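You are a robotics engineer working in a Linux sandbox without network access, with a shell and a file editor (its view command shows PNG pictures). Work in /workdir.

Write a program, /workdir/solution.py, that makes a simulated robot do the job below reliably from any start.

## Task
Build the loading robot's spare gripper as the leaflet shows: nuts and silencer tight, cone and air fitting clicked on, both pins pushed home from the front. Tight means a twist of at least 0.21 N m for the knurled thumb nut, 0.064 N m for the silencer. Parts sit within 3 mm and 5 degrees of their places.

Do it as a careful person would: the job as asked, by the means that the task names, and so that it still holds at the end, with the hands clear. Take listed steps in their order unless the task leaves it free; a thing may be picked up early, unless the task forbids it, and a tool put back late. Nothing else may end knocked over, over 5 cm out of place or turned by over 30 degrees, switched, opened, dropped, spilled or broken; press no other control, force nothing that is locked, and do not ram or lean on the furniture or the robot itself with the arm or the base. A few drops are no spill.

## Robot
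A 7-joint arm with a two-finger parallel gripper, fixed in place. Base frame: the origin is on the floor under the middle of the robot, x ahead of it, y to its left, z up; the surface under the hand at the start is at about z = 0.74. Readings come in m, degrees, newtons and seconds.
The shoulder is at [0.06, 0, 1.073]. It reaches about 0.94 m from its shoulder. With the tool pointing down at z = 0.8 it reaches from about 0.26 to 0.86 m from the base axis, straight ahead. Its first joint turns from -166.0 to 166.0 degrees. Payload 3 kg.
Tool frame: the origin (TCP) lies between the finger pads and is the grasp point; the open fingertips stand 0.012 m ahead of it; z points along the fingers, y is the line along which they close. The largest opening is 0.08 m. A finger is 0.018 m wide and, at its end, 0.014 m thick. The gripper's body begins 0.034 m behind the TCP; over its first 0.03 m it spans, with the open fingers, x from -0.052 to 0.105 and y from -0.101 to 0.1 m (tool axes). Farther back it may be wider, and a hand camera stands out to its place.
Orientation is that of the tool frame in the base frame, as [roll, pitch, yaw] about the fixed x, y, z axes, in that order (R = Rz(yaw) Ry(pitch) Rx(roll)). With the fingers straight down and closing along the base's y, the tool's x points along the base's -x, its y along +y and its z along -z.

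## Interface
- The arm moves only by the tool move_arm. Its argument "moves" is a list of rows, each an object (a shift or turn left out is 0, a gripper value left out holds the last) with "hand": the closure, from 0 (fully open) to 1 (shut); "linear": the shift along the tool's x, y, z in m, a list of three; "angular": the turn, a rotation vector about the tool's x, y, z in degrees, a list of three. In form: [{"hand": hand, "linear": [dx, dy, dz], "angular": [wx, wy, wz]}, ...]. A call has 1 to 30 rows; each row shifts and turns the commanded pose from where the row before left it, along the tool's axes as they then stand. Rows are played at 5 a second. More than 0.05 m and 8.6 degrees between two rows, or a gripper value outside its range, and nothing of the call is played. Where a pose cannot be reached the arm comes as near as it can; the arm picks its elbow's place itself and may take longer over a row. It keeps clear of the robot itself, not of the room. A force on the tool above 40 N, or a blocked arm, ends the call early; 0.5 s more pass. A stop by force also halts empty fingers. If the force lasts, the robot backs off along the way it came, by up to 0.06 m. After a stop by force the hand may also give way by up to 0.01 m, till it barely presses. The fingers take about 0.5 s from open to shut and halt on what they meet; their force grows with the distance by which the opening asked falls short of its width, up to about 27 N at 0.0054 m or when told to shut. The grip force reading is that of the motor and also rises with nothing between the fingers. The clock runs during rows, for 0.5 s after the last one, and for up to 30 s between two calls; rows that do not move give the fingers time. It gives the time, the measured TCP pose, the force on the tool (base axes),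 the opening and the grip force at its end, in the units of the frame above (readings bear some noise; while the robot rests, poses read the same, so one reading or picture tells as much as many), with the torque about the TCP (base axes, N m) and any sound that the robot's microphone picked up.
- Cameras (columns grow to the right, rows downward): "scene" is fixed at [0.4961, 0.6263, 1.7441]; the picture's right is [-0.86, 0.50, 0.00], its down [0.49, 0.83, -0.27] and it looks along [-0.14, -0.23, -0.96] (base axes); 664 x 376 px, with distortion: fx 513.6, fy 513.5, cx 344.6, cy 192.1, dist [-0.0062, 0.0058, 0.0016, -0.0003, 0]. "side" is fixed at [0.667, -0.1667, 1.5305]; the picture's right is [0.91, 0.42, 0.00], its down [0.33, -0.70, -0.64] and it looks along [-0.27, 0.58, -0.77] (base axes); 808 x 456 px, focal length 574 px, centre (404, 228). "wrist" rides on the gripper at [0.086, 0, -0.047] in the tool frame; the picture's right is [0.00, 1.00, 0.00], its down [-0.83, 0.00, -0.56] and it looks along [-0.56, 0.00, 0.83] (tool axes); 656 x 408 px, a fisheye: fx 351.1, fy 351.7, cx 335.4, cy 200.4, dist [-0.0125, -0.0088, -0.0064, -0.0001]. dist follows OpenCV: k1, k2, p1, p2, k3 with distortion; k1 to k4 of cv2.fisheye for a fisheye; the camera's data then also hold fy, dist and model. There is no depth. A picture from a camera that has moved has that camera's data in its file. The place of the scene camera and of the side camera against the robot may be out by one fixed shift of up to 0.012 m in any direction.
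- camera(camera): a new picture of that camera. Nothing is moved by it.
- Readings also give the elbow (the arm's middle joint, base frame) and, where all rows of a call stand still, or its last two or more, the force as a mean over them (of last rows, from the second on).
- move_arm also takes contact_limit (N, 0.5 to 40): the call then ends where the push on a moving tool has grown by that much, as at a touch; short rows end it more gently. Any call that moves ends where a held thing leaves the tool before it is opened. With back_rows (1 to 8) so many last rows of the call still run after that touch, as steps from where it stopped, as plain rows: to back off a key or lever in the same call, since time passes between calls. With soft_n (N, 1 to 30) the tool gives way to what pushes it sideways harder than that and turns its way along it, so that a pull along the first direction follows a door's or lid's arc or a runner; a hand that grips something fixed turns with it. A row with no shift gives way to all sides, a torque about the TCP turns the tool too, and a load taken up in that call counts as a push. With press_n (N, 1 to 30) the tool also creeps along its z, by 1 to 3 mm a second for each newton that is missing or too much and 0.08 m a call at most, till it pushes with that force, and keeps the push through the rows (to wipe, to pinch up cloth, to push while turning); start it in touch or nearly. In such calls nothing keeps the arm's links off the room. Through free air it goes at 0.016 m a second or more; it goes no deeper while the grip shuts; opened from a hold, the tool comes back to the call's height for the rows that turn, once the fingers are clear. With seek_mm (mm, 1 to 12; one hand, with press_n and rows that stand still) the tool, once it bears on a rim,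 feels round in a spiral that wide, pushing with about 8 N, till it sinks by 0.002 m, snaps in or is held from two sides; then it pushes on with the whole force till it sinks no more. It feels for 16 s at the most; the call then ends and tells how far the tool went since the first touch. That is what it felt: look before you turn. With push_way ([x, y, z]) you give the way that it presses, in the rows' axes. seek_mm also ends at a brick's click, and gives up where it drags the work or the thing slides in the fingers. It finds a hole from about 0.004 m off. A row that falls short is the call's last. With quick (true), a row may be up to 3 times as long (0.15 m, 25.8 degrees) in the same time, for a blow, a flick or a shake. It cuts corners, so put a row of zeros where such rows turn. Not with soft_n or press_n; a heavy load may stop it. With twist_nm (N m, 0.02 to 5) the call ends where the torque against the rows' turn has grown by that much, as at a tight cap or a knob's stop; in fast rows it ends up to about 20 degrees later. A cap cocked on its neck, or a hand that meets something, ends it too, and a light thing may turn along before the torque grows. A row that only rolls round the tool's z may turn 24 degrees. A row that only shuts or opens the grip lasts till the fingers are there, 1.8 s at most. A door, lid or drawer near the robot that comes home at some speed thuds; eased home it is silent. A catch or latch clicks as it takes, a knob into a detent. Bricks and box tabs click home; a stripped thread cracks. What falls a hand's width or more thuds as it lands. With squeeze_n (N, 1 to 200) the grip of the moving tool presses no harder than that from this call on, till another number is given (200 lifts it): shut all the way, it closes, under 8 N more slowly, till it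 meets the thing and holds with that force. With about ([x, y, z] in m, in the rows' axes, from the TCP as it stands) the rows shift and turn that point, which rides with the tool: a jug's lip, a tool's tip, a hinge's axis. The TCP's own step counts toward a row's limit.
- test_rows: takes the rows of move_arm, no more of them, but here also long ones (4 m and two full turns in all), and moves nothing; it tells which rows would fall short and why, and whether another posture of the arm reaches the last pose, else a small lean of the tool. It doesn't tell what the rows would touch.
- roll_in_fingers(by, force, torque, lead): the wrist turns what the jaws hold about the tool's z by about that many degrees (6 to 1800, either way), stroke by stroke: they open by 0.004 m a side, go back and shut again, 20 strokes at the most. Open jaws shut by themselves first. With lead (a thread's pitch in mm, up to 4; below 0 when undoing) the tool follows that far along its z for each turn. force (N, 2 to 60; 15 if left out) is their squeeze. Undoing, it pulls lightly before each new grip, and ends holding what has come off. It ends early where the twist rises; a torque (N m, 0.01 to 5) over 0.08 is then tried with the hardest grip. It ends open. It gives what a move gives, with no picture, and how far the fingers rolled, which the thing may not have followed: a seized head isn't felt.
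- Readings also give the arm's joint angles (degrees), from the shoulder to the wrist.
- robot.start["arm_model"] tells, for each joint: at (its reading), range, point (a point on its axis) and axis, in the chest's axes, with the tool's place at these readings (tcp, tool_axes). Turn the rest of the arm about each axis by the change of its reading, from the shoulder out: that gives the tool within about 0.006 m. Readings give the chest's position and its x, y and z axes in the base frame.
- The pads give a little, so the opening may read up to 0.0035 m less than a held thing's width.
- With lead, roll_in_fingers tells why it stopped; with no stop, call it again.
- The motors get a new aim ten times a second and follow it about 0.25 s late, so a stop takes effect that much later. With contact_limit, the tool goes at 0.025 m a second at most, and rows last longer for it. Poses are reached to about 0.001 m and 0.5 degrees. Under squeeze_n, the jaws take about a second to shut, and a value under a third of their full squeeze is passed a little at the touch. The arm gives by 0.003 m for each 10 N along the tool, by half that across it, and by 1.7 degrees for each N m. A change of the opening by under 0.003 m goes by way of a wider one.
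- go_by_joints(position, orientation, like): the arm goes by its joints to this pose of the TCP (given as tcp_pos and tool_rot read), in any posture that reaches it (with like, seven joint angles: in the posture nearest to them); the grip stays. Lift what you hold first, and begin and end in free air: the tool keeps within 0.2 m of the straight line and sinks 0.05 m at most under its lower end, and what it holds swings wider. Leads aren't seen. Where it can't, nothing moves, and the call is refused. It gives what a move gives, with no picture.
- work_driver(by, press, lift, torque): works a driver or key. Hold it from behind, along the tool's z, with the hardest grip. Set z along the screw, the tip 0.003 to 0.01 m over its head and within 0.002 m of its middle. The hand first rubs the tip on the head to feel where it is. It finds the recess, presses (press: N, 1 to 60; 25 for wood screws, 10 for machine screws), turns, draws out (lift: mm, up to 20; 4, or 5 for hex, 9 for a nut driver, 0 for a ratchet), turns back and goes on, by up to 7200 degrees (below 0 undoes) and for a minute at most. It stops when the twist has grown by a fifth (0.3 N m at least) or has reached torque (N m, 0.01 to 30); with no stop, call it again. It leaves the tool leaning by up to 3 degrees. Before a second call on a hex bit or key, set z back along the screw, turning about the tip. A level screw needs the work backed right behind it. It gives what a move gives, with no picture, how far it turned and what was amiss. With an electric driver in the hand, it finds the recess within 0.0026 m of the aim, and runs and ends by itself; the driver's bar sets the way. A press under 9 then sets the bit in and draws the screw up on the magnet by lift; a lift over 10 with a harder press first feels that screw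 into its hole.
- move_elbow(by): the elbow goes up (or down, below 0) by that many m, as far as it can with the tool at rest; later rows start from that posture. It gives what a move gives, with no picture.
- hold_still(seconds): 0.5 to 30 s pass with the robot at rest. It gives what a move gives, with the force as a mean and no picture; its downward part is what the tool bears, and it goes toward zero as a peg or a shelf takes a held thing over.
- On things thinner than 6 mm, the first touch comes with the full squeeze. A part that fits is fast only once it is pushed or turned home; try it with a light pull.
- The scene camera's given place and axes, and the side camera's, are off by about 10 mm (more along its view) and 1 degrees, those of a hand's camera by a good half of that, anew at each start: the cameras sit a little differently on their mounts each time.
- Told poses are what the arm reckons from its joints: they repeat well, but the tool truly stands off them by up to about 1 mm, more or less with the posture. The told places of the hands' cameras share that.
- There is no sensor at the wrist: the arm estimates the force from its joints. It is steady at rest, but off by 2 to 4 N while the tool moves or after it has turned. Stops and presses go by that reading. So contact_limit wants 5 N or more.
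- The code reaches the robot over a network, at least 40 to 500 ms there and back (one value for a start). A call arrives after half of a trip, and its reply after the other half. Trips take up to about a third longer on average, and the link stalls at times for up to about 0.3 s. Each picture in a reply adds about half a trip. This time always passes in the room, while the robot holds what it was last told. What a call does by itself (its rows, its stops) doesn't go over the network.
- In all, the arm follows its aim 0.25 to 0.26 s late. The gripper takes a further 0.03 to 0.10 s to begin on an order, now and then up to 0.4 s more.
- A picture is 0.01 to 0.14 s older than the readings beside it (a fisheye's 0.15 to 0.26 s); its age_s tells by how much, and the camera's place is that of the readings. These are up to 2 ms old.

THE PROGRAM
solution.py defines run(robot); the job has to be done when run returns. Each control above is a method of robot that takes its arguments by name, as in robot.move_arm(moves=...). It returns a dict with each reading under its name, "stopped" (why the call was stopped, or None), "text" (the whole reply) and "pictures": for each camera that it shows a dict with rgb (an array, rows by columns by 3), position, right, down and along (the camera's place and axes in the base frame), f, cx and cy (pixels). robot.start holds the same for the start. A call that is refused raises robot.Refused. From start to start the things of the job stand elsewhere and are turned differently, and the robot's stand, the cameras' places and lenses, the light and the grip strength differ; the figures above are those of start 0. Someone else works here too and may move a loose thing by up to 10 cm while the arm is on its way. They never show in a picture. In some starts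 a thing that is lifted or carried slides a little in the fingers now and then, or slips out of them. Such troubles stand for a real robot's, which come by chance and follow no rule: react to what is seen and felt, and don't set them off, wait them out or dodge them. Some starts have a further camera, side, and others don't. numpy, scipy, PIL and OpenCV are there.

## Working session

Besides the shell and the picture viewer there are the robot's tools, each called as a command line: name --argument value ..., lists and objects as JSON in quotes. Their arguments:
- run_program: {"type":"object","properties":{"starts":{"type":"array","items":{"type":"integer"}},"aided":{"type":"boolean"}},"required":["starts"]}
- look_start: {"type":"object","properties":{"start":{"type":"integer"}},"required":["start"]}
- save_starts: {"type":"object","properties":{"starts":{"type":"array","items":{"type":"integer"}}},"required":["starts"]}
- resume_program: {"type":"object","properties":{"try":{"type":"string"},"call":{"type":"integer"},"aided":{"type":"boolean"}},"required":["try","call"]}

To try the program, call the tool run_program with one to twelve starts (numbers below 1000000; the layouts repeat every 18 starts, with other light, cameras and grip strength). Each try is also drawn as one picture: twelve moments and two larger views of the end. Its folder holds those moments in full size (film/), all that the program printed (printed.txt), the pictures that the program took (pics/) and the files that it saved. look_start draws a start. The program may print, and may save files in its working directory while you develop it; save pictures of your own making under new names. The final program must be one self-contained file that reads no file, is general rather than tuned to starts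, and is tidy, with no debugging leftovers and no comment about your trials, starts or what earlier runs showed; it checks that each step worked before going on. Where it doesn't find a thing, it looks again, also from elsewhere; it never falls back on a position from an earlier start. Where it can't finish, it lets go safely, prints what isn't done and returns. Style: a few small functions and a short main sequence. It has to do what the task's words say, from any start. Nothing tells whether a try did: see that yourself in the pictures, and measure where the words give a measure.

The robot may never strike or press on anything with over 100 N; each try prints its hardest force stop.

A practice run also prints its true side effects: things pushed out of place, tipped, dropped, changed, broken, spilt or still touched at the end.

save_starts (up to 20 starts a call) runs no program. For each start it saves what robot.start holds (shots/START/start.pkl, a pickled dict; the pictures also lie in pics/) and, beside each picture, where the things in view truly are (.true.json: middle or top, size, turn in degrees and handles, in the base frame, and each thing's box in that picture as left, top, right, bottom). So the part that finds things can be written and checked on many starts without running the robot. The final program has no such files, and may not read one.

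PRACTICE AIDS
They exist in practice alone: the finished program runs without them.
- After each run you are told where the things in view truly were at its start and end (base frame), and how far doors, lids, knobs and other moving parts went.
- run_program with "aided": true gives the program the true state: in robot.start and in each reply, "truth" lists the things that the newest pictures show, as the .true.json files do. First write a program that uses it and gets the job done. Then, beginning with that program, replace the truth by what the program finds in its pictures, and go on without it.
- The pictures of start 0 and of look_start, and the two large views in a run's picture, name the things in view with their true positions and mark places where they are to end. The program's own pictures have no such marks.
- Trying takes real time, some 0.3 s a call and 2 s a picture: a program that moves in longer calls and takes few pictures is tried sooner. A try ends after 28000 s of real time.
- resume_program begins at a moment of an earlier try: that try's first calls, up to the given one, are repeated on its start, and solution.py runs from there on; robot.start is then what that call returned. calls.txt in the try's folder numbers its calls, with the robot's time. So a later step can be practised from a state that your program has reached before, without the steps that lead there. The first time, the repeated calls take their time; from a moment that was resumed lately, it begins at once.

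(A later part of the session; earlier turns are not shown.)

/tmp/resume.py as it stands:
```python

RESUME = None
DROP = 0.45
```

run_program --starts '[230,231,232,233,234,235,236,237,238,239,240,241]' --aided true

```text
start 230: the program ran to its end; ended at 3610 s after 1604 calls; force stops 0; side effects: none; picture: runs/019_start230/film.png
truly, at the start (base frame, m): seal collar middle [0.373, -0.009, 0.744], turned -171.0 degrees; cylinder barrel middle [0.562, -0.052, 0.769], turned -101.0 degrees; piston middle [0.503, -0.325, 0.796], turned -19.0 degrees; return spring middle [0.567, -0.154, 0.756], turned 21.0 degrees; gripper head middle [0.325, -0.195, 0.758], turned 165.0 degrees; rod bush middle [0.43, -0.362, 0.759], turned 41.0 degrees; gripper jaw middle [0.09, -0.5, 0.782], turned 59.0 degrees; lock pin middle [0.042, -0.374, 0.748], turned -68.0 degrees; jaw pad middle [0.355, -0.504, 0.757], turned -133.0 degrees; gripper jaw middle [0.403, -0.399, 0.782], turned -103.0 degrees; lock pin middle [0.015, -0.466, 0.756], turned -135.0 degrees; jaw pad middle [0.29, -0.581, 0.757], turned 32.0 degrees; drive cone middle [0.493, -0.253, 0.754], turned 154.0 degrees; knurled thumb nut middle [0.473, -0.163, 0.75], turned -140.0 degrees; knurled thumb nut middle [0.469, -0.055, 0.75], turned 164.0 degrees; air fitting middle [0.12, -0.643, 0.765], turned -135.0 degrees
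truly, at the end (base frame, m): seal collar middle [0.279, -0.378, 0.776], turned 169.0 degrees; cylinder barrel middle [0.28, -0.379, 0.809], turned -122.0 degrees; piston middle [0.28, -0.379, 0.844], turned -45.0 degrees; return spring middle [0.281, -0.38, 0.818], turned 10.0 degrees; gripper head middle [0.28, -0.378, 0.857], turned -135.0 degrees; rod bush middle [0.28, -0.379, 0.86], turned -158.0 degrees; gripper jaw middle [0.302, -0.356, 0.895], turned -135.0 degrees; lock pin middle [0.25, -0.391, 0.864], turned -134.0 degrees; jaw pad middle [0.258, -0.401, 0.925], turned -135.0 degrees; gripper jaw middle [0.258, -0.4, 0.895], turned 45.0 degrees; lock pin middle [0.382, -0.185, 0.748], turned -99.0 degrees; jaw pad middle [0.302, -0.356, 0.925], turned 45.0 degrees; drive cone middle [0.28, -0.379, 0.9], turned 130.0 degrees; knurled thumb nut middle [0.336, -0.322, 0.863], turned -82.0 degrees; knurled thumb nut middle [0.223, -0.435, 0.863], turned -155.0 degrees; air fitting middle [0.284, -0.298, 0.781], turned -11.0 degrees
Trying again: the fitting slipped out of the fingers.
Trying again: the silencer has swung too far in the fingers.
Trying again: the silencer has swung too far in the fingers.
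Trying again: the silencer has swung too far in the fingers.
Trying again: the silencer has swung too far in the fingers.
Trying again: the silencer has swung too far in the fingers.
Trying again: the silencer slipped out of the fingers.
Trying again: the piston slipped out of the fingers.
Trying again: the nut slipped out of the fingers.
Trying again: the bush slipped out of the fingers.
Trying again: the cone slipped out of the fingers.
Trying again: the jaw slipped out of the fingers.
Trying again: the pin slipped out of the fingers.
Trying again: the arm did not get to where it was sent.
Trying again: the arm did not get to where it was sent.
Trying again: the arm did not get to where it was sent.
Trying again: the pin slipped out of the fingers.
The gripper is built.

start 231: the program ran to its end; ended at 2478 s after 1245 calls; force stops 0; side effects: none; picture: runs/019_start231/film.png
truly, at the start (base frame, m): seal collar middle [0.013, 0.541, 0.744], turned 179.0 degrees; cylinder barrel middle [0.241, 0.599, 0.769], turned -98.0 degrees; piston middle [0.183, 0.527, 0.796], turned -41.0 degrees; return spring middle [0.13, 0.482, 0.756], turned 53.0 degrees; gripper head middle [0.26, 0.291, 0.758], turned 114.0 degrees; rod bush middle [0.176, 0.432, 0.759], turned -29.0 degrees; gripper jaw middle [0.444, 0.547, 0.782], turned -36.0 degrees; lock pin middle [0.398, 0.205, 0.751], turned -120.0 degrees; jaw pad middle [0.617, 0.393, 0.757], turned 5.0 degrees; gripper jaw middle [0.541, 0.451, 0.782], turned -37.0 degrees; lock pin middle [0.466, 0.156, 0.756], turned -45.0 degrees; jaw pad middle [0.769, 0.323, 0.757], turned 5.0 degrees; drive cone middle [0.142, 0.56, 0.754], turned -58.0 degrees; knurled thumb nut middle [0.11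, 0.527, 0.75], turned -45.0 degrees; knurled thumb nut middle [0.073, 0.603, 0.75], turned 123.0 degrees; air fitting middle [0.623, 0.287, 0.762], turned -51.0 degrees
truly, at the end (base frame, m): seal collar middle [0.379, 0.421, 0.776], turned -26.0 degrees; cylinder barrel middle [0.379, 0.421, 0.809], turned -99.0 degrees; piston middle [0.379, 0.421, 0.844], turned -74.0 degrees; return spring middle [0.379, 0.422, 0.818], turned 30.0 degrees; gripper head middle [0.379, 0.42, 0.857], turned 135.0 degrees; rod bush middle [0.379, 0.421, 0.86], turned 1.0 degrees; gripper jaw middle [0.401, 0.398, 0.895], turned 135.0 degrees; lock pin middle [0.348, 0.432, 0.864], turned -45.0 degrees; jaw pad middle [0.357, 0.443, 0.925], turned -45.0 degrees; gripper jaw middle [0.357, 0.442, 0.895], turned -45.0 degrees; lock pin middle [0.391, 0.389, 0.864], turned -45.0 degrees; jaw pad middle [0.401, 0.398, 0.925], turned -45.0 degrees; drive cone middle [0.379, 0.421, 0.9], turned -88.0 degrees; knurled thumb nut middle [0.435, 0.364, 0.863], turned 175.0 degrees; knurled thumb nut middle [0.322, 0.477, 0.863], turned 159.0 degrees; air fitting middle [0.298, 0.425, 0.781], turned 74.0 degrees
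Trying again: the fitting slipped out of the fingers.
Trying again: the collar slipped out of the fingers.
Trying again: the fingers did not close on the collar.
Trying again: the spring slipped out of the fingers.
Trying again: the nut slipped out of the fingers.
Trying again: the jaw slipped out of the fingers.
Trying again: the pin slipped out of the fingers.
Trying again: the pad slipped out of the fingers.
The gripper is built.

start 232: the program ran to its end; ended at 2194 s after 1068 calls; force stops 0; side effects: grip jaw0 on the floor; picture: runs/019_start232/film.png
truly, at the start (base frame, m): seal collar middle [0.503, 0.357, 0.744], turned -173.0 degrees; cylinder barrel middle [0.804, 0.01, 0.769], turned -126.0 degrees; piston middle [0.762, 0.142, 0.796], turned 10.0 degrees; return spring middle [0.696, 0.368, 0.756], turned -29.0 degrees; gripper head middle [0.507, 0.003, 0.758], turned 109.0 degrees; rod bush middle [0.785, 0.232, 0.759], turned -178.0 degrees; gripper jaw middle [0.726, 0.081, 0.782], turned -27.0 degrees; lock pin middle [0.54, -0.259, 0.756], turned -90.0 degrees; jaw pad middle [0.81, -0.18, 0.757], turned -89.0 degrees; gripper jaw middle [0.633, -0.323, 0.782], turned 177.0 degrees; lock pin middle [0.54, -0.319, 0.756], turned -90.0 degrees; jaw pad middle [0.799, -0.102, 0.757], turned 134.0 degrees; drive cone middle [0.688, 0.189, 0.754], turned -119.0 degrees; knurled thumb nut middle [0.638, 0.117, 0.75], turned -101.0 degrees; knurled thumb nut middle [0.533, 0.273, 0.75], turned -84.0 degrees; air fitting middle [0.74, -0.37, 0.765], turned -90.0 degrees
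truly, at the end (base frame, m): seal collar middle [0.666, -0.07, 0.776], turned 164.0 degrees; cylinder barrel middle [0.665, -0.07, 0.809], turned -79.0 degrees; piston middle [0.664, -0.07, 0.844], turned 101.0 degrees; return spring middle [0.663, -0.071, 0.818], turned 88.0 degrees; gripper head middle [0.664, -0.07, 0.857], turned 90.0 degrees; rod bush middle [0.664, -0.071, 0.86], turned -135.0 degrees; gripper jaw middle [0.258, -0.838, 0.005], turned -121.0 degrees; lock pin middle [0.54, -0.259, 0.756], turned -90.0 degrees; jaw pad middle [0.81, -0.18, 0.757], turned -89.0 degrees; gripper jaw middle [0.665, -0.039, 0.895], turned 90.0 degrees; lock pin middle [0.54, -0.319, 0.756], turned -90.0 degrees; jaw pad middle [0.799, -0.102, 0.757], turned 134.0 degrees; drive cone middle [0.664, -0.07, 0.9], turned -170.0 degrees; knurled thumb nut middle [0.665, -0.15, 0.863], turned 25.0 degrees; knurled thumb nut middle [0.665, 0.01, 0.863], turned -25.0 degrees; air fitting middle [0.611, -0.01, 0.781], turned -41.0 degrees
Trying again: the piston slipped out of the fingers.
Trying again: the spring slipped out of the fingers.
Trying again: the jaw slipped out of the fingers.
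Trying again: the jaw slipped out of the fingers.
Trying again: the jaw is not to be found.
Stopped: gave up.
Not fitted: jaw, pin, pin, pad, pad.

start 233: the program ran to its end; ended at 4676 s after 1906 calls; force stops 0; side effects: grip pin1 on the floor; picture: runs/019_start233/film.png
truly, at the start (base frame, m): seal collar middle [0.407, 0.582, 0.744], turned -69.0 degrees; cylinder barrel middle [0.242, 0.493, 0.769], turned 110.0 degrees; piston middle [0.205, 0.432, 0.796], turned 121.0 degrees; return spring middle [0.556, 0.222, 0.756], turned 129.0 degrees; gripper head middle [0.319, 0.273, 0.758], turned -43.0 degrees; rod bush middle [0.355, 0.664, 0.759], turned 9.0 degrees; gripper jaw middle [0.562, 0.055, 0.782], turned 120.0 degrees; lock pin middle [0.459, 0.163, 0.756], turned -45.0 degrees; jaw pad middle [0.698, 0.308, 0.757], turned -69.0 degrees; gripper jaw middle [0.445, 0.491, 0.782], turned -12.0 degrees; lock pin middle [0.502, 0.121, 0.756], turned -45.0 degrees; jaw pad middle [0.251, 0.269, 0.757], turned 48.0 degrees; drive cone middle [0.237, 0.64, 0.754], turned 129.0 degrees; knurled thumb nut middle [0.13, 0.421, 0.75], turned -30.0 degrees; knurled thumb nut middle [0.112, 0.557, 0.75], turned -44.0 degrees; air fitting middle [0.679, 0.226, 0.765], turned -45.0 degrees
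truly, at the end (base frame, m): 
Trying again: the piston slipped out of the fingers.
Trying again: the nut slipped out of the fingers.
Trying again: the nut slipped out of the fingers.
Trying again: the nut cannot be turned upright.
Trying again: the nut cannot be turned upright.
Trying again: the nut cannot be turned upright.
Trying again: the jaw slipped out of the fingers.
Trying again: the jaw slipped out of the fingers.
Trying again: the pin is not to be found.
Trying again: the pad slipped out of the fingers.
Trying again: the pad slipped out of the fingers.
Trying again: the pad does not go into its place.
Trying again: the pad does not go into its place.
Trying again: the pad is not to be found.
The gripper is built.

start 234: the program ran to its end; ended at 1977 s after 905 calls; force stops 0; side effects: none; picture: runs/019_start234/film.png
truly, at the start (base frame, m): seal collar middle [0.194, 0.629, 0.744], turned -111.0 degrees; cylinder barrel middle [0.245, 0.49, 0.769], turned 55.0 degrees; piston middle [0.196, 0.409, 0.796], turned 138.0 degrees; return spring middle [0.294, 0.675, 0.756], turned -70.0 degrees; gripper head middle [0.297, 0.286, 0.758], turned -42.0 degrees; rod bush middle [0.335, 0.54, 0.759], turned -78.0 degrees; gripper jaw middle [0.53, 0.47, 0.782], turned -171.0 degrees; lock pin middle [0.459, 0.163, 0.756], turned -45.0 degrees; jaw pad middle [0.462, 0.572, 0.757], turned -108.0 degrees; gripper jaw middle [0.665, 0.347, 0.745], turned -139.0 degrees; lock pin middle [0.502, 0.121, 0.756], turned -45.0 degrees; jaw pad middle [0.557, 0.229, 0.757], turned -160.0 degrees; drive cone middle [0.317, 0.615, 0.754], turned -50.0 degrees; knurled thumb nut middle [0.129, 0.432, 0.75], turned -36.0 degrees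; knurled thumb nut middle [0.148, 0.546, 0.75], turned -10.0 degrees; air fitting middle [0.679, 0.226, 0.765], turned -45.0 degrees
truly, at the end (base frame, m): seal collar middle [0.414, 0.386, 0.776], turned -97.0 degrees; cylinder barrel middle [0.414, 0.386, 0.809], turned 43.0 degrees; piston middle [0.414, 0.386, 0.844], turned 104.0 degrees; return spring middle [0.414, 0.386, 0.818], turned -102.0 degrees; gripper head middle [0.413, 0.386, 0.857], turned -45.0 degrees; rod bush middle [0.413, 0.386, 0.86], turned 2.0 degrees; gripper jaw middle [0.392, 0.408, 0.895], turned -45.0 degrees; lock pin middle [0.426, 0.355, 0.864], turned -44.0 degrees; jaw pad middle [0.392, 0.408, 0.925], turned -45.0 degrees; gripper jaw middle [0.435, 0.364, 0.895], turned 135.0 degrees; lock pin middle [0.383, 0.399, 0.864], turned -46.0 degrees; jaw pad middle [0.435, 0.365, 0.925], turned -44.0 degrees; drive cone middle [0.414, 0.386, 0.9], turned -91.0 degrees; knurled thumb nut middle [0.413, 0.339, 0.787], turned -51.0 degrees; knurled thumb nut middle [0.357, 0.442, 0.863], turned 48.0 degrees; air fitting middle [0.333, 0.39, 0.781], turned -57.0 degrees
Trying again: the collar slipped out of the fingers.
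Trying again: the nut slipped out of the fingers.
Trying again: the fingers cannot get at the nut.
Trying again: the fingers cannot get at the nut.
Trying again: the fingers cannot get at the nut.
Trying again: the fingers cannot get at the nut.
Trying again: the fingers cannot get at the nut.
Trying again: the fingers cannot get at the nut.
Trying again: the fingers cannot get at the nut.
Trying again: the fingers cannot get at the nut.
Trying again: the fingers cannot get at the nut.
Trying again: the bush slipped out of the fingers.
Trying again: the pad slipped out of the fingers.
Trying again: the arm did not get to where it was sent.
Trying again: the pad slipped out of the fingers.
The gripper is built.

start 235: the program ran to its end; ended at 2593 s after 1123 calls; force stops 1, the hardest at 40 N; side effects: none; picture: runs/019_start235/film.png
truly, at the start (base frame, m): seal collar middle [0.714, 0.063, 0.744], turned 9.0 degrees; cylinder barrel middle [0.612, -0.156, 0.769], turned -158.0 degrees; piston middle [0.775, -0.081, 0.796], turned -87.0 degrees; return spring middle [0.369, -0.255, 0.756], turned 178.0 degrees; gripper head middle [0.384, -0.151, 0.758], turned -129.0 degrees; rod bush middle [0.662, -0.202, 0.759], turned -90.0 degrees; gripper jaw middle [0.488, -0.512, 0.782], turned -12.0 degrees; lock pin middle [0.269, -0.353, 0.756], turned -135.0 degrees; jaw pad middle [0.518, -0.462, 0.757], turned 150.0 degrees; gripper jaw middle [0.149, -0.387, 0.782], turned -80.0 degrees; lock pin middle [0.227, -0.395, 0.756], turned -135.0 degrees; jaw pad middle [0.426, -0.62, 0.757], turned 175.0 degrees; drive cone middle [0.722, -0.148, 0.754], turned -144.0 degrees; knurled thumb nut middle [0.546, -0.08, 0.75], turned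 -112.0 degrees; knurled thumb nut middle [0.619, -0.033, 0.75], turned -127.0 degrees; air fitting middle [0.332, -0.573, 0.765], turned -135.0 degrees
truly, at the end (base frame, m): seal collar middle [0.492, -0.308, 0.776], turned -82.0 degrees; cylinder barrel middle [0.491, -0.308, 0.809], turned -171.0 degrees; piston middle [0.491, -0.309, 0.844], turned -117.0 degrees; return spring middle [0.492, -0.308, 0.818], turned -169.0 degrees; gripper head middle [0.491, -0.309, 0.857], turned -135.0 degrees; rod bush middle [0.492, -0.308, 0.86], turned -34.0 degrees; gripper jaw middle [0.514, -0.287, 0.895], turned 45.0 degrees; lock pin middle [0.46, -0.322, 0.864], turned -133.0 degrees; jaw pad middle [0.514, -0.287, 0.925], turned 45.0 degrees; gripper jaw middle [0.47, -0.33, 0.895], turned 45.0 degrees; lock pin middle [0.504, -0.278, 0.864], turned -137.0 degrees; jaw pad middle [0.47, -0.33, 0.925], turned -135.0 degrees; drive cone middle [0.491, -0.309, 0.9], turned -109.0 degrees; knurled thumb nut middle [0.548, -0.251, 0.863], turned -62.0 degrees; knurled thumb nut middle [0.435, -0.364, 0.863], turned -71.0 degrees; air fitting middle [0.496, -0.227, 0.781], turned 33.0 degrees
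Trying again: the collar slipped out of the fingers.
Trying again: the cone slipped out of the fingers.
Trying again: the jaw slipped out of the fingers.
Trying again: the pad slipped out of the fingers.
Trying again: the pad slipped out of the fingers.
Trying again: the pad does not go into its place.
Trying again: the pad does not go into its place.
The gripper is built.

start 236: the program ran to its end; ended at 2428 s after 1244 calls; force stops 0; side effects: grip pin1 is still touched; picture: runs/019_start236/film.png
truly, at the start (base frame, m): seal collar middle [0.139, 0.669, 0.744], turned 139.0 degrees; cylinder barrel middle [0.203, 0.624, 0.769], turned 89.0 degrees; piston middle [0.404, 0.69, 0.796], turned -61.0 degrees; return spring middle [0.069, 0.528, 0.756], turned -132.0 degrees; gripper head middle [0.247, 0.357, 0.758], turned -41.0 degrees; rod bush middle [0.262, 0.438, 0.759], turned 75.0 degrees; gripper jaw middle [0.748, 0.296, 0.782], turned -83.0 degrees; lock pin middle [0.418, 0.258, 0.756], turned 90.0 degrees; jaw pad middle [0.492, 0.542, 0.757], turned -173.0 degrees; gripper jaw middle [0.492, 0.359, 0.782], turned -170.0 degrees; lock pin middle [0.466, 0.227, 0.756], turned -45.0 degrees; jaw pad middle [0.484, 0.12, 0.757], turned 144.0 degrees; drive cone middle [0.216, 0.779, 0.754], turned 170.0 degrees; knurled thumb nut middle [0.124, 0.598, 0.75], turned -63.0 degrees; knurled thumb nut middle [0.044, 0.679, 0.75], turned 107.0 degrees; air fitting middle [0.643, 0.332, 0.765], turned -45.0 degrees
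truly, at the end (base frame, m): seal collar middle [0.378, 0.491, 0.776], turned 124.0 degrees; cylinder barrel middle [0.378, 0.492, 0.809], turned 75.0 degrees; piston middle [0.378, 0.492, 0.844], turned -68.0 degrees; return spring middle [0.378, 0.491, 0.818], turned -146.0 degrees; gripper head middle [0.379, 0.492, 0.857], turned -45.0 degrees; rod bush middle [0.378, 0.492, 0.86], turned 138.0 degrees; gripper jaw middle [0.401, 0.47, 0.895], turned 135.0 degrees; lock pin middle [0.348, 0.505, 0.864], turned -45.0 degrees; jaw pad middle [0.401, 0.47, 0.925], turned 135.0 degrees; gripper jaw middle [0.357, 0.514, 0.895], turned 135.0 degrees; lock pin middle [0.083, 0.135, 0.083], turned -36.0 degrees; jaw pad middle [0.357, 0.515, 0.925], turned 135.0 degrees; drive cone middle [0.378, 0.492, 0.9], turned 161.0 degrees; knurled thumb nut middle [0.435, 0.435, 0.863], turned 164.0 degrees; knurled thumb nut middle [0.322, 0.548, 0.863], turned 153.0 degrees; air fitting middle [0.298, 0.496, 0.781], turned -56.0 degrees
Trying again: the spring slipped out of the fingers.
Trying again: the nut slipped out of the fingers.
Trying again: the nut slipped out of the fingers.
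Trying again: the nut has swung too far in the fingers.
Trying again: the jaw slipped out of the fingers.
Trying again: the jaw has swung too far in the fingers.
Trying again: the pin slipped out of the fingers.
Trying again: the pin is not to be found.
Trying again: the pad slipped out of the fingers.
The gripper is built.

start 237: the program ran to its end; ended at 2608 s after 1289 calls; force stops 1, the hardest at 40 N; side effects: none; picture: runs/019_start237/film.png
truly, at the start (base frame, m): seal collar middle [-0.007, 0.56, 0.744], turned -60.0 degrees; cylinder barrel middle [0.288, 0.585, 0.769], turned 31.0 degrees; piston middle [0.432, 0.477, 0.796], turned 124.0 degrees; return spring middle [0.371, 0.508, 0.756], turned -125.0 degrees; gripper head middle [0.318, 0.239, 0.758], turned -45.0 degrees; rod bush middle [0.168, 0.441, 0.759], turned 31.0 degrees; gripper jaw middle [0.476, 0.206, 0.782], turned 53.0 degrees; lock pin middle [0.424, 0.128, 0.756], turned -45.0 degrees; jaw pad middle [0.742, 0.339, 0.757], turned -69.0 degrees; gripper jaw middle [0.572, 0.126, 0.782], turned 17.0 degrees; lock pin middle [0.466, 0.085, 0.756], turned -45.0 degrees; jaw pad middle [0.573, 0.346, 0.757], turned 59.0 degrees; drive cone middle [0.135, 0.494, 0.754], turned -19.0 degrees; knurled thumb nut middle [0.094, 0.433, 0.75], turned -34.0 degrees; knurled thumb nut middle [0.048, 0.511, 0.75], turned -92.0 degrees; air fitting middle [0.646, 0.21, 0.762], turned -137.0 degrees
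truly, at the end (base frame, m): seal collar middle [0.379, 0.35, 0.776], turned -87.0 degrees; cylinder barrel middle [0.378, 0.351, 0.809], turned 73.0 degrees; piston middle [0.379, 0.351, 0.844], turned 121.0 degrees; return spring middle [0.379, 0.351, 0.818], turned -93.0 degrees; gripper head middle [0.379, 0.35, 0.857], turned -45.0 degrees; rod bush middle [0.379, 0.351, 0.86], turned 69.0 degrees; gripper jaw middle [0.401, 0.328, 0.895], turned -45.0 degrees; lock pin middle [0.392, 0.319, 0.864], turned -45.0 degrees; jaw pad middle [0.402, 0.328, 0.925], turned 135.0 degrees; gripper jaw middle [0.357, 0.372, 0.895], turned 135.0 degrees; lock pin middle [0.347, 0.363, 0.864], turned -47.0 degrees; jaw pad middle [0.357, 0.372, 0.925], turned 135.0 degrees; drive cone middle [0.379, 0.351, 0.9], turned -93.0 degrees; knurled thumb nut middle [0.435, 0.293, 0.863], turned -13.0 degrees; knurled thumb nut middle [0.322, 0.407, 0.863], turned -72.0 degrees; air fitting middle [0.298, 0.354, 0.781], turned -111.0 degrees
Trying again: the fitting slipped out of the fingers.
Trying again: the silencer slipped out of the fingers.
Trying again: the barrel slipped out of the fingers.
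Trying again: the spring slipped out of the fingers.
Trying again: the nut slipped out of the fingers.
Trying again: the cone slipped out of the fingers.
Trying again: the pin slipped out of the fingers.
Trying again: the pad slipped out of the fingers.
Trying again: the pad slipped out of the fingers.
Trying again: the pad does not go into its place.
The gripper is built.

start 238: the program ran to its end; ended at 771 s after 374 calls; force stops 0; side effects: none; picture: runs/019_start238/film.png
truly, at the start (base frame, m): seal collar middle [0.475, 0.551, 0.744], turned -165.0 degrees; cylinder barrel middle [0.565, 0.34, 0.769], turned -88.0 degrees; piston middle [0.473, 0.238, 0.796], turned -55.0 degrees; return spring middle [0.57, 0.281, 0.756], turned 43.0 degrees; gripper head middle [0.727, 0.097, 0.758], turned 98.0 degrees; rod bush middle [0.694, 0.248, 0.759], turned 143.0 degrees; gripper jaw middle [0.782, -0.197, 0.782], turned 40.0 degrees; lock pin middle [0.49, -0.06, 0.756], turned -90.0 degrees; jaw pad middle [0.505, -0.253, 0.757], turned 172.0 degrees; gripper jaw middle [0.66, -0.135, 0.786], turned -72.0 degrees; lock pin middle [0.492, -0.112, 0.756], turned -123.0 degrees; jaw pad middle [0.52, -0.179, 0.757], turned 136.0 degrees; drive cone middle [0.618, 0.452, 0.754], turned -91.0 degrees; knurled thumb nut middle [0.485, 0.411, 0.75], turned -103.0 degrees; knurled thumb nut middle [0.567, 0.509, 0.75], turned -96.0 degrees; air fitting middle [0.69, -0.17, 0.765], turned -90.0 degrees
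truly, at the end (base frame, m): seal collar middle [0.576, 0.284, 0.744], turned -144.0 degrees; cylinder barrel middle [0.565, 0.341, 0.769], turned -88.0 degrees; piston middle [0.473, 0.238, 0.796], turned -55.0 degrees; return spring middle [0.57, 0.283, 0.756], turned 41.0 degrees; gripper head middle [0.727, 0.097, 0.758], turned 98.0 degrees; rod bush middle [0.694, 0.248, 0.759], turned 143.0 degrees; gripper jaw middle [0.782, -0.197, 0.782], turned 40.0 degrees; lock pin middle [0.49, -0.06, 0.756], turned -90.0 degrees; jaw pad middle [0.505, -0.253, 0.757], turned 172.0 degrees; gripper jaw middle [0.66, -0.135, 0.786], turned -72.0 degrees; lock pin middle [0.492, -0.112, 0.756], turned -123.0 degrees; jaw pad middle [0.52, -0.179, 0.757], turned 136.0 degrees; drive cone middle [0.618, 0.452, 0.754], turned -91.0 degrees; knurled thumb nut middle [0.485, 0.411, 0.75], turned -103.0 degrees; knurled thumb nut middle [0.567, 0.509, 0.75], turned -96.0 degrees; air fitting middle [0.561, 0.19, 0.781], turned 135.0 degrees
Trying again: the collar slipped out of the fingers.
Trying again: the collar is not to be found.
Stopped: gave up.
Not fitted: collar, barrel, piston, spring, head, nut, nut, bush, cone, jaw, jaw, pin, pin, pad, pad.

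start 239: the program ran to its end; ended at 2396 s after 1068 calls; force stops 0; side effects: none; picture: runs/019_start239/film.png
truly, at the start (base frame, m): seal collar middle [0.096, 0.732, 0.744], turned -133.0 degrees; cylinder barrel middle [0.34, 0.738, 0.769], turned -57.0 degrees; piston middle [0.266, 0.659, 0.796], turned -114.0 degrees; return spring middle [0.174, 0.505, 0.756], turned -71.0 degrees; gripper head middle [0.337, 0.391, 0.758], turned 130.0 degrees; rod bush middle [0.234, 0.509, 0.759], turned 161.0 degrees; gripper jaw middle [0.627, 0.506, 0.782], turned 106.0 degrees; lock pin middle [0.494, 0.269, 0.756], turned -45.0 degrees; jaw pad middle [0.548, 0.54, 0.757], turned -6.0 degrees; gripper jaw middle [0.605, 0.568, 0.782], turned 14.0 degrees; lock pin middle [0.537, 0.227, 0.756], turned -45.0 degrees; jaw pad middle [0.422, 0.644, 0.757], turned 65.0 degrees; drive cone middle [0.305, 0.622, 0.754], turned -51.0 degrees; knurled thumb nut middle [0.144, 0.549, 0.75], turned -9.0 degrees; knurled thumb nut middle [0.125, 0.611, 0.75], turned -57.0 degrees; air fitting middle [0.714, 0.332, 0.765], turned -45.0 degrees
truly, at the end (base frame, m): seal collar middle [0.449, 0.492, 0.776], turned -152.0 degrees; cylinder barrel middle [0.449, 0.492, 0.809], turned -63.0 degrees; piston middle [0.449, 0.492, 0.844], turned -151.0 degrees; return spring middle [0.448, 0.492, 0.818], turned -76.0 degrees; gripper head middle [0.449, 0.492, 0.857], turned 135.0 degrees; rod bush middle [0.449, 0.493, 0.86], turned 87.0 degrees; gripper jaw middle [0.471, 0.471, 0.895], turned -45.0 degrees; lock pin middle [0.419, 0.505, 0.864], turned -47.0 degrees; jaw pad middle [0.594, 0.656, 0.757], turned -144.0 degrees; gripper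 jaw middle [0.428, 0.514, 0.895], turned 135.0 degrees; lock pin middle [0.462, 0.461, 0.864], turned -44.0 degrees; jaw pad middle [0.428, 0.514, 0.925], turned 135.0 degrees; drive cone middle [0.449, 0.492, 0.9], turned -77.0 degrees; knurled thumb nut middle [0.392, 0.548, 0.863], turned 35.0 degrees; knurled thumb nut middle [0.505, 0.435, 0.863], turned -9.0 degrees; air fitting middle [0.368, 0.496, 0.781], turned -144.0 degrees
Trying again: the fitting slipped out of the fingers.
Trying again: the fingers did not close on the fitting.
Trying again: the collar slipped out of the fingers.
Trying again: the piston slipped out of the fingers.
Trying again: the bush slipped out of the fingers.
Trying again: the jaw slipped out of the fingers.
Trying again: the jaw slipped out of the fingers.
Trying again: the fingers cannot get at the pad.
Trying again: the fingers cannot get at the pad.
Trying again: the fingers cannot get at the pad.
Trying again: the fingers cannot get at the pad.
Trying again: the fingers cannot get at the pad.
Trying again: the fingers cannot get at the pad.
Trying again: the fingers cannot get at the pad.
Trying again: the fingers cannot get at the pad.
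Trying again: the fingers cannot get at the pad.
Trying again: the fingers cannot get at the pad.
The gripper is built.

start 240: the program ran to its end; ended at 2602 s after 1196 calls; force stops 0; side effects: none; picture: runs/019_start240/film.png
truly, at the start (base frame, m): seal collar middle [0.215, 0.584, 0.744], turned 132.0 degrees; cylinder barrel middle [0.53, 0.483, 0.769], turned -12.0 degrees; piston middle [0.418, 0.602, 0.796], turned -167.0 degrees; return spring middle [0.385, 0.33, 0.756], turned 170.0 degrees; gripper head middle [0.192, 0.458, 0.758], turned 124.0 degrees; rod bush middle [0.334, 0.697, 0.759], turned 87.0 degrees; gripper jaw middle [0.472, 0.523, 0.782], turned 62.0 degrees; lock pin middle [0.424, 0.269, 0.756], turned -45.0 degrees; jaw pad middle [0.513, 0.16, 0.757], turned 130.0 degrees; gripper jaw middle [0.506, 0.368, 0.782], turned 131.0 degrees; lock pin middle [0.466, 0.227, 0.756], turned -45.0 degrees; jaw pad middle [0.302, 0.364, 0.757], turned -68.0 degrees; drive cone middle [0.205, 0.8, 0.754], turned -7.0 degrees; knurled thumb nut middle [0.119, 0.635, 0.75], turned -62.0 degrees; knurled thumb nut middle [0.125, 0.761, 0.75], turned -5.0 degrees; air fitting middle [0.657, 0.3, 0.752], turned -167.0 degrees
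truly, at the end (base frame, m): seal collar middle [0.378, 0.491, 0.776], turned 103.0 degrees; cylinder barrel middle [0.379, 0.492, 0.809], turned -60.0 degrees; piston middle [0.379, 0.492, 0.844], turned -166.0 degrees; return spring middle [0.378, 0.493, 0.818], turned 81.0 degrees; gripper head middle [0.379, 0.491, 0.857], turned 135.0 degrees; rod bush middle [0.379, 0.492, 0.86], turned 165.0 degrees; gripper jaw middle [0.253, 0.851, 0.745], turned -49.0 degrees; lock pin middle [0.424, 0.269, 0.756], turned -45.0 degrees; jaw pad middle [0.513, 0.16, 0.757], turned 130.0 degrees; gripper jaw middle [0.357, 0.513, 0.895], turned 135.0 degrees; lock pin middle [0.466, 0.227, 0.756], turned -45.0 degrees; jaw pad middle [0.302, 0.364, 0.757], turned -68.0 degrees; drive cone middle [0.379, 0.492, 0.9], turned -5.0 degrees; knurled thumb nut middle [0.435, 0.435, 0.863], turned -78.0 degrees; knurled thumb nut middle [0.322, 0.548, 0.863], turned 81.0 degrees; air fitting middle [0.298, 0.496, 0.781], turned -46.0 degrees
Trying again: the fingers did not close on the fitting.
Trying again: the barrel slipped out of the fingers.
Trying again: the spring slipped out of the fingers.
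Trying again: the head slipped out of the fingers.
Trying again: the head slipped out of the fingers.
Trying again: the nut slipped out of the fingers.
Trying again: the nut slipped out of the fingers.
Trying again: the cone slipped out of the fingers.
Trying again: the fingers cannot get at the jaw.
Trying again: the fingers cannot get at the jaw.
Trying again: the fingers cannot get at the jaw.
Trying again: the jaw slipped out of the fingers.
Trying again: the fingers cannot get at the jaw.
Trying again: the fingers cannot get at the jaw.
Trying again: the fingers cannot get at the jaw.
Trying again: the fingers cannot get at the jaw.
Trying again: the fingers cannot get at the jaw.
Trying again: the fingers cannot get at the jaw.
Stopped: gave up.
Not fitted: jaw, pin, pin, pad, pad.

start 241: the program ran to its end; ended at 3369 s after 1329 calls; force stops 0; side effects: none; picture: runs/019_start241/film.png
truly, at the start (base frame, m): seal collar middle [0.008, 0.755, 0.744], turned 168.0 degrees; cylinder barrel middle [0.115, 0.527, 0.769], turned -153.0 degrees; piston middle [-0.055, 0.677, 0.796], turned 79.0 degrees; return spring middle [0.379, 0.362, 0.756], turned 109.0 degrees; gripper head middle [0.219, 0.345, 0.758], turned -43.0 degrees; rod bush middle [0.256, 0.668, 0.759], turned -175.0 degrees; gripper jaw middle [0.533, 0.328, 0.786], turned 66.0 degrees; lock pin middle [0.353, 0.269, 0.756], turned -45.0 degrees; jaw pad middle [0.487, 0.255, 0.757], turned -63.0 degrees; gripper jaw middle [0.469, 0.52, 0.782], turned 83.0 degrees; lock pin middle [0.395, 0.227, 0.756], turned -45.0 degrees; jaw pad middle [0.368, 0.601, 0.757], turned 23.0 degrees; drive cone middle [0.133, 0.765, 0.754], turned 151.0 degrees; knurled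 thumb nut middle [0.146, 0.664, 0.75], turned -26.0 degrees; knurled thumb nut middle [-0.028, 0.599, 0.75], turned -74.0 degrees; air fitting middle [0.6, 0.363, 0.748], turned -48.0 degrees
truly, at the end (base frame, m): seal collar middle [0.308, 0.491, 0.776], turned 158.0 degrees; cylinder barrel middle [0.307, 0.492, 0.809], turned -174.0 degrees; piston middle [0.307, 0.492, 0.844], turned 38.0 degrees; return spring middle [0.307, 0.491, 0.818], turned -56.0 degrees; gripper head middle [0.308, 0.492, 0.857], turned 135.0 degrees; rod bush middle [0.308, 0.492, 0.86], turned 174.0 degrees; gripper jaw middle [0.33, 0.47, 0.895], turned 135.0 degrees; lock pin middle [0.277, 0.505, 0.864], turned -46.0 degrees; jaw pad middle [0.286, 0.514, 0.925], turned -45.0 degrees; gripper jaw middle [0.286, 0.514, 0.895], turned 135.0 degrees; lock pin middle [0.321, 0.461, 0.864], turned -43.0 degrees; jaw pad middle [0.33, 0.47, 0.925], turned -45.0 degrees; drive cone middle [0.307, 0.492, 0.9], turned -12.0 degrees; knurled thumb nut middle [0.364, 0.435, 0.863], turned 66.0 degrees; knurled thumb nut middle [0.251, 0.548, 0.863], turned -32.0 degrees; air fitting middle [0.227, 0.496, 0.781], turned -57.0 degrees
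Trying again: the silencer slipped out of the fingers.
Trying again: the collar slipped out of the fingers.
Trying again: the spring slipped out of the fingers.
Trying again: the head slipped out of the fingers.
Trying again: the nut slipped out of the fingers.
Trying again: the cone slipped out of the fingers.
Trying again: the jaw slipped out of the fingers.
Trying again: the jaw slipped out of the fingers.
Trying again: the pad slipped out of the fingers.
Trying again: the pad slipped out of the fingers.
Trying again: the fingers cannot get at the pad.
Trying again: the fingers cannot get at the pad.
The gripper is built.
```

```bash
cd /workdir; ls; ls dev; wc -l src/*.py; cat /tmp/o86.txt | tail -30
```

```text
__pycache__
bak
dev
pics
runs
shots
solution.py
src
start0
build.sh
cal0.npy
cam.py
core0.py
e1.py
e13.py
e2.py
e20.py
e3.py
e4.py
e5.py
e6.py
e7.py
e8.py
e9.py
fake.py
lay.py
leaf.py
leaf0.png
leaf1.png
leaf2.png
lg.py
lib0.py
m1.png
m2.png
meas1.py
meas2.py
mk.sh
mont.py
rec.py
recov.py
show.sh
tools.py
trace.py
tri.py
v1.py
  204 src/a_geom.py
   73 src/b_parts.py
  192 src/c_view.py
  166 src/d_arm.py
  113 src/e_base.py
  249 src/f_find.py
   26 src/g_steps.py
  191 src/h_plan.py
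  131 src/i_cell.py
  270 src/j_handle.py
  223 src/k_build.py
 1838 total
016_start199:836 jaw truth [([96.0, 130.0, -5.0], 63), ([299.0, -185.0, 11.0], 0)] lumps [([76, 110, 15], 171), ([52, -9, 15], 164), ([122, 145, -23], 154), ([258, 166, 12], 119), ([-64, -12, 12], 116), ([-172, 233, -16], 39), ([-15, 37, 8], 18), ([-172, 303, -30], 10), ([45, 135, -30], 5), ([248, 233, 5], 4)]
    [([96.0, 130.0, -4.0], 0.51, 0.57)] 69 s
       [95.0, 130.0, -7.0] [-0.77 -0.45  0.46] 0.77 [('pad', 0.2)]
       [95.0, 130.0, -7.0] [-0.76 -0.45  0.46] 0.76 [('pad', 0.19)]
       [97.0, 132.0, -9.0] [-0.73 -0.47  0.5 ] 0.69 [('pad', 0.2)]
016_start199:1226 pad truth [([46.0, 129.0, -12.0], 16), ([81.0, 110.0, -14.0], 90)] lumps [([83, 100, -20], 171), ([80, 100, 19], 160), ([48, 142, -16], 108), ([-22, 2, 152], 104), ([52, 124, 19], 68), ([80, 131, -20], 52), ([-25, 2, 117], 39), ([55, -12, 169], 20), ([27, 124, -6], 15), ([101, 16, -20], 14)]
    [([81.0, 109.0, -16.0], 0.0, 0.79), ([41.0, 136.0, -17.0], -0.95, 0.61)] 39 s
       [81.0, 109.0, -16.0] [-0.72 -0.69  0.  ] 0.79 [('pad', 0.13)]
       [81.0, 109.0, -16.0] [-0.72 -0.69 -0.  ] 0.79 [('pad', 0.13)]
       [81.0, 109.0, -16.0] [0.72 0.69 0.  ] 0.79 [('pad', 0.13)]
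016_start200:87 fitting truth [([-353.0, -18.0, -24.0], 91)] lumps [([-351, -33, -23], 39)]
    [([-353.0, -18.0, -24.0], -0.01, 0.57)] 11 s
       [-353.0, -18.0, -24.0] [ 0.12 -0.99 -0.01] 0.57 [('nut', 0.0), ('collar', 0.0)]
       [-353.0, -18.0, -24.0] [ 0.12 -0.99 -0.01] 0.57 [('nut', 0.0), ('collar', 0.0)]
       [-353.0, -18.0, -24.0] [ 0.12 -0.99 -0.01] 0.57 [('nut', 0.0), ('collar', 0.0)]
016_start200:360 spring truth [([-68.0, -178.0, -8.0], 90)] lumps [([-67, -180, -6], 154), ([-71, -173, 15], 20), ([-81, -170, -27], 8)]
    [([-69.0, -178.0, -8.0], 0.03, 0.78)] 43 s
```

```bash
cd /workdir; cat /tmp/f1.py; echo ------; cat /tmp/f2.py; echo -----; cat dev/mk.sh; cat dev/build.sh; ls -d runs/* 2>/dev/null | tail -15; ls | head -50
```

```text
import sys,re,glob
for d in sorted(glob.glob(f'runs/{sys.argv[1]}_start*')):
    L=open(d+'/trace.txt').read().split('\n'); blocks=[]
    for l in L:
        if re.match(r'#\d+ \d+s [A-Z]+ cpu',l): blocks.append([l])
        elif blocks: blocks[-1].append(l)
    out=[]
    for b in blocks:
        kind=b[0].split()[2].lower(); t=' '.join(b)
        n=t.count('Trying again'); drop='DROP' in t; fail='FAILED' in t
        if drop or fail or n: out.append(f"{kind}{b[0].split()[0]}{'D' if drop else ''}{n}{'-FAIL' if fail else ''}")
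    print(d[-3:],' '.join(out))
------
import sys,re
for a in sys.argv[2:]:
    s,k=a.split('#'); n=14
    if ':' in k: k,n=k.split(':'); n=int(n)
    L=open(f'runs/{sys.argv[1]}_start{s}/trace.txt').read().split('\n')
    i=[j for j,l in enumerate(L) if re.match(rf'#{k} \d+s [A-Z]+ cpu',l)][0]; print('==',s); prev=None; c=0
    for l in L[i:]:
        if l is not L[i] and re.match(r'#\d+ \d+s [A-Z]+ cpu',l): break
        body=l.split(' ',2)[2] if l else ''
        if 'straighten' in l or body==prev or 'grasp w' in l and 0: continue
        prev=body; print(re.sub(r' +',' ',l)[:200]); c+=1
        if c>=n: break
-----
#!/bin/bash
# mk.sh [run call nsteps] : traced dev build
cd /workdir; python3 - "$@" <<'P'
import sys,pickle
a=sys.argv[1:]
if a:
    st=pickle.load(open(f'runs/{a[0]}/states.pkl','rb'))[int(a[1]),'build']; st.pop('truth')
    open('/tmp/resume.py','w').write(f'\nRESUME = ({pickle.dumps(st)!r}, {a[1]}, {a[2]})\n')
else: open('/tmp/resume.py','w').write('\nRESUME = None\n')
P
echo "DROP = ${DROP:-0}" >> /tmp/resume.py
dev/build.sh /tmp/resume.py dev/trace.py
#!/bin/bash
# build.sh [extra dev files...]
cd /workdir; cat src/[a-y]_*.py "$@" > solution.py; python3 -c "import ast;ast.parse(open('solution.py').read())"
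runs/018_start226
runs/018_start228
runs/018_start229
runs/019_start230
runs/019_start231
runs/019_start232
runs/019_start233
runs/019_start234
runs/019_start235
runs/019_start236
runs/019_start237
runs/019_start238
runs/019_start239
runs/019_start240
runs/019_start241
__pycache__
bak
dev
pics
runs
shots
solution.py
src
start0
```

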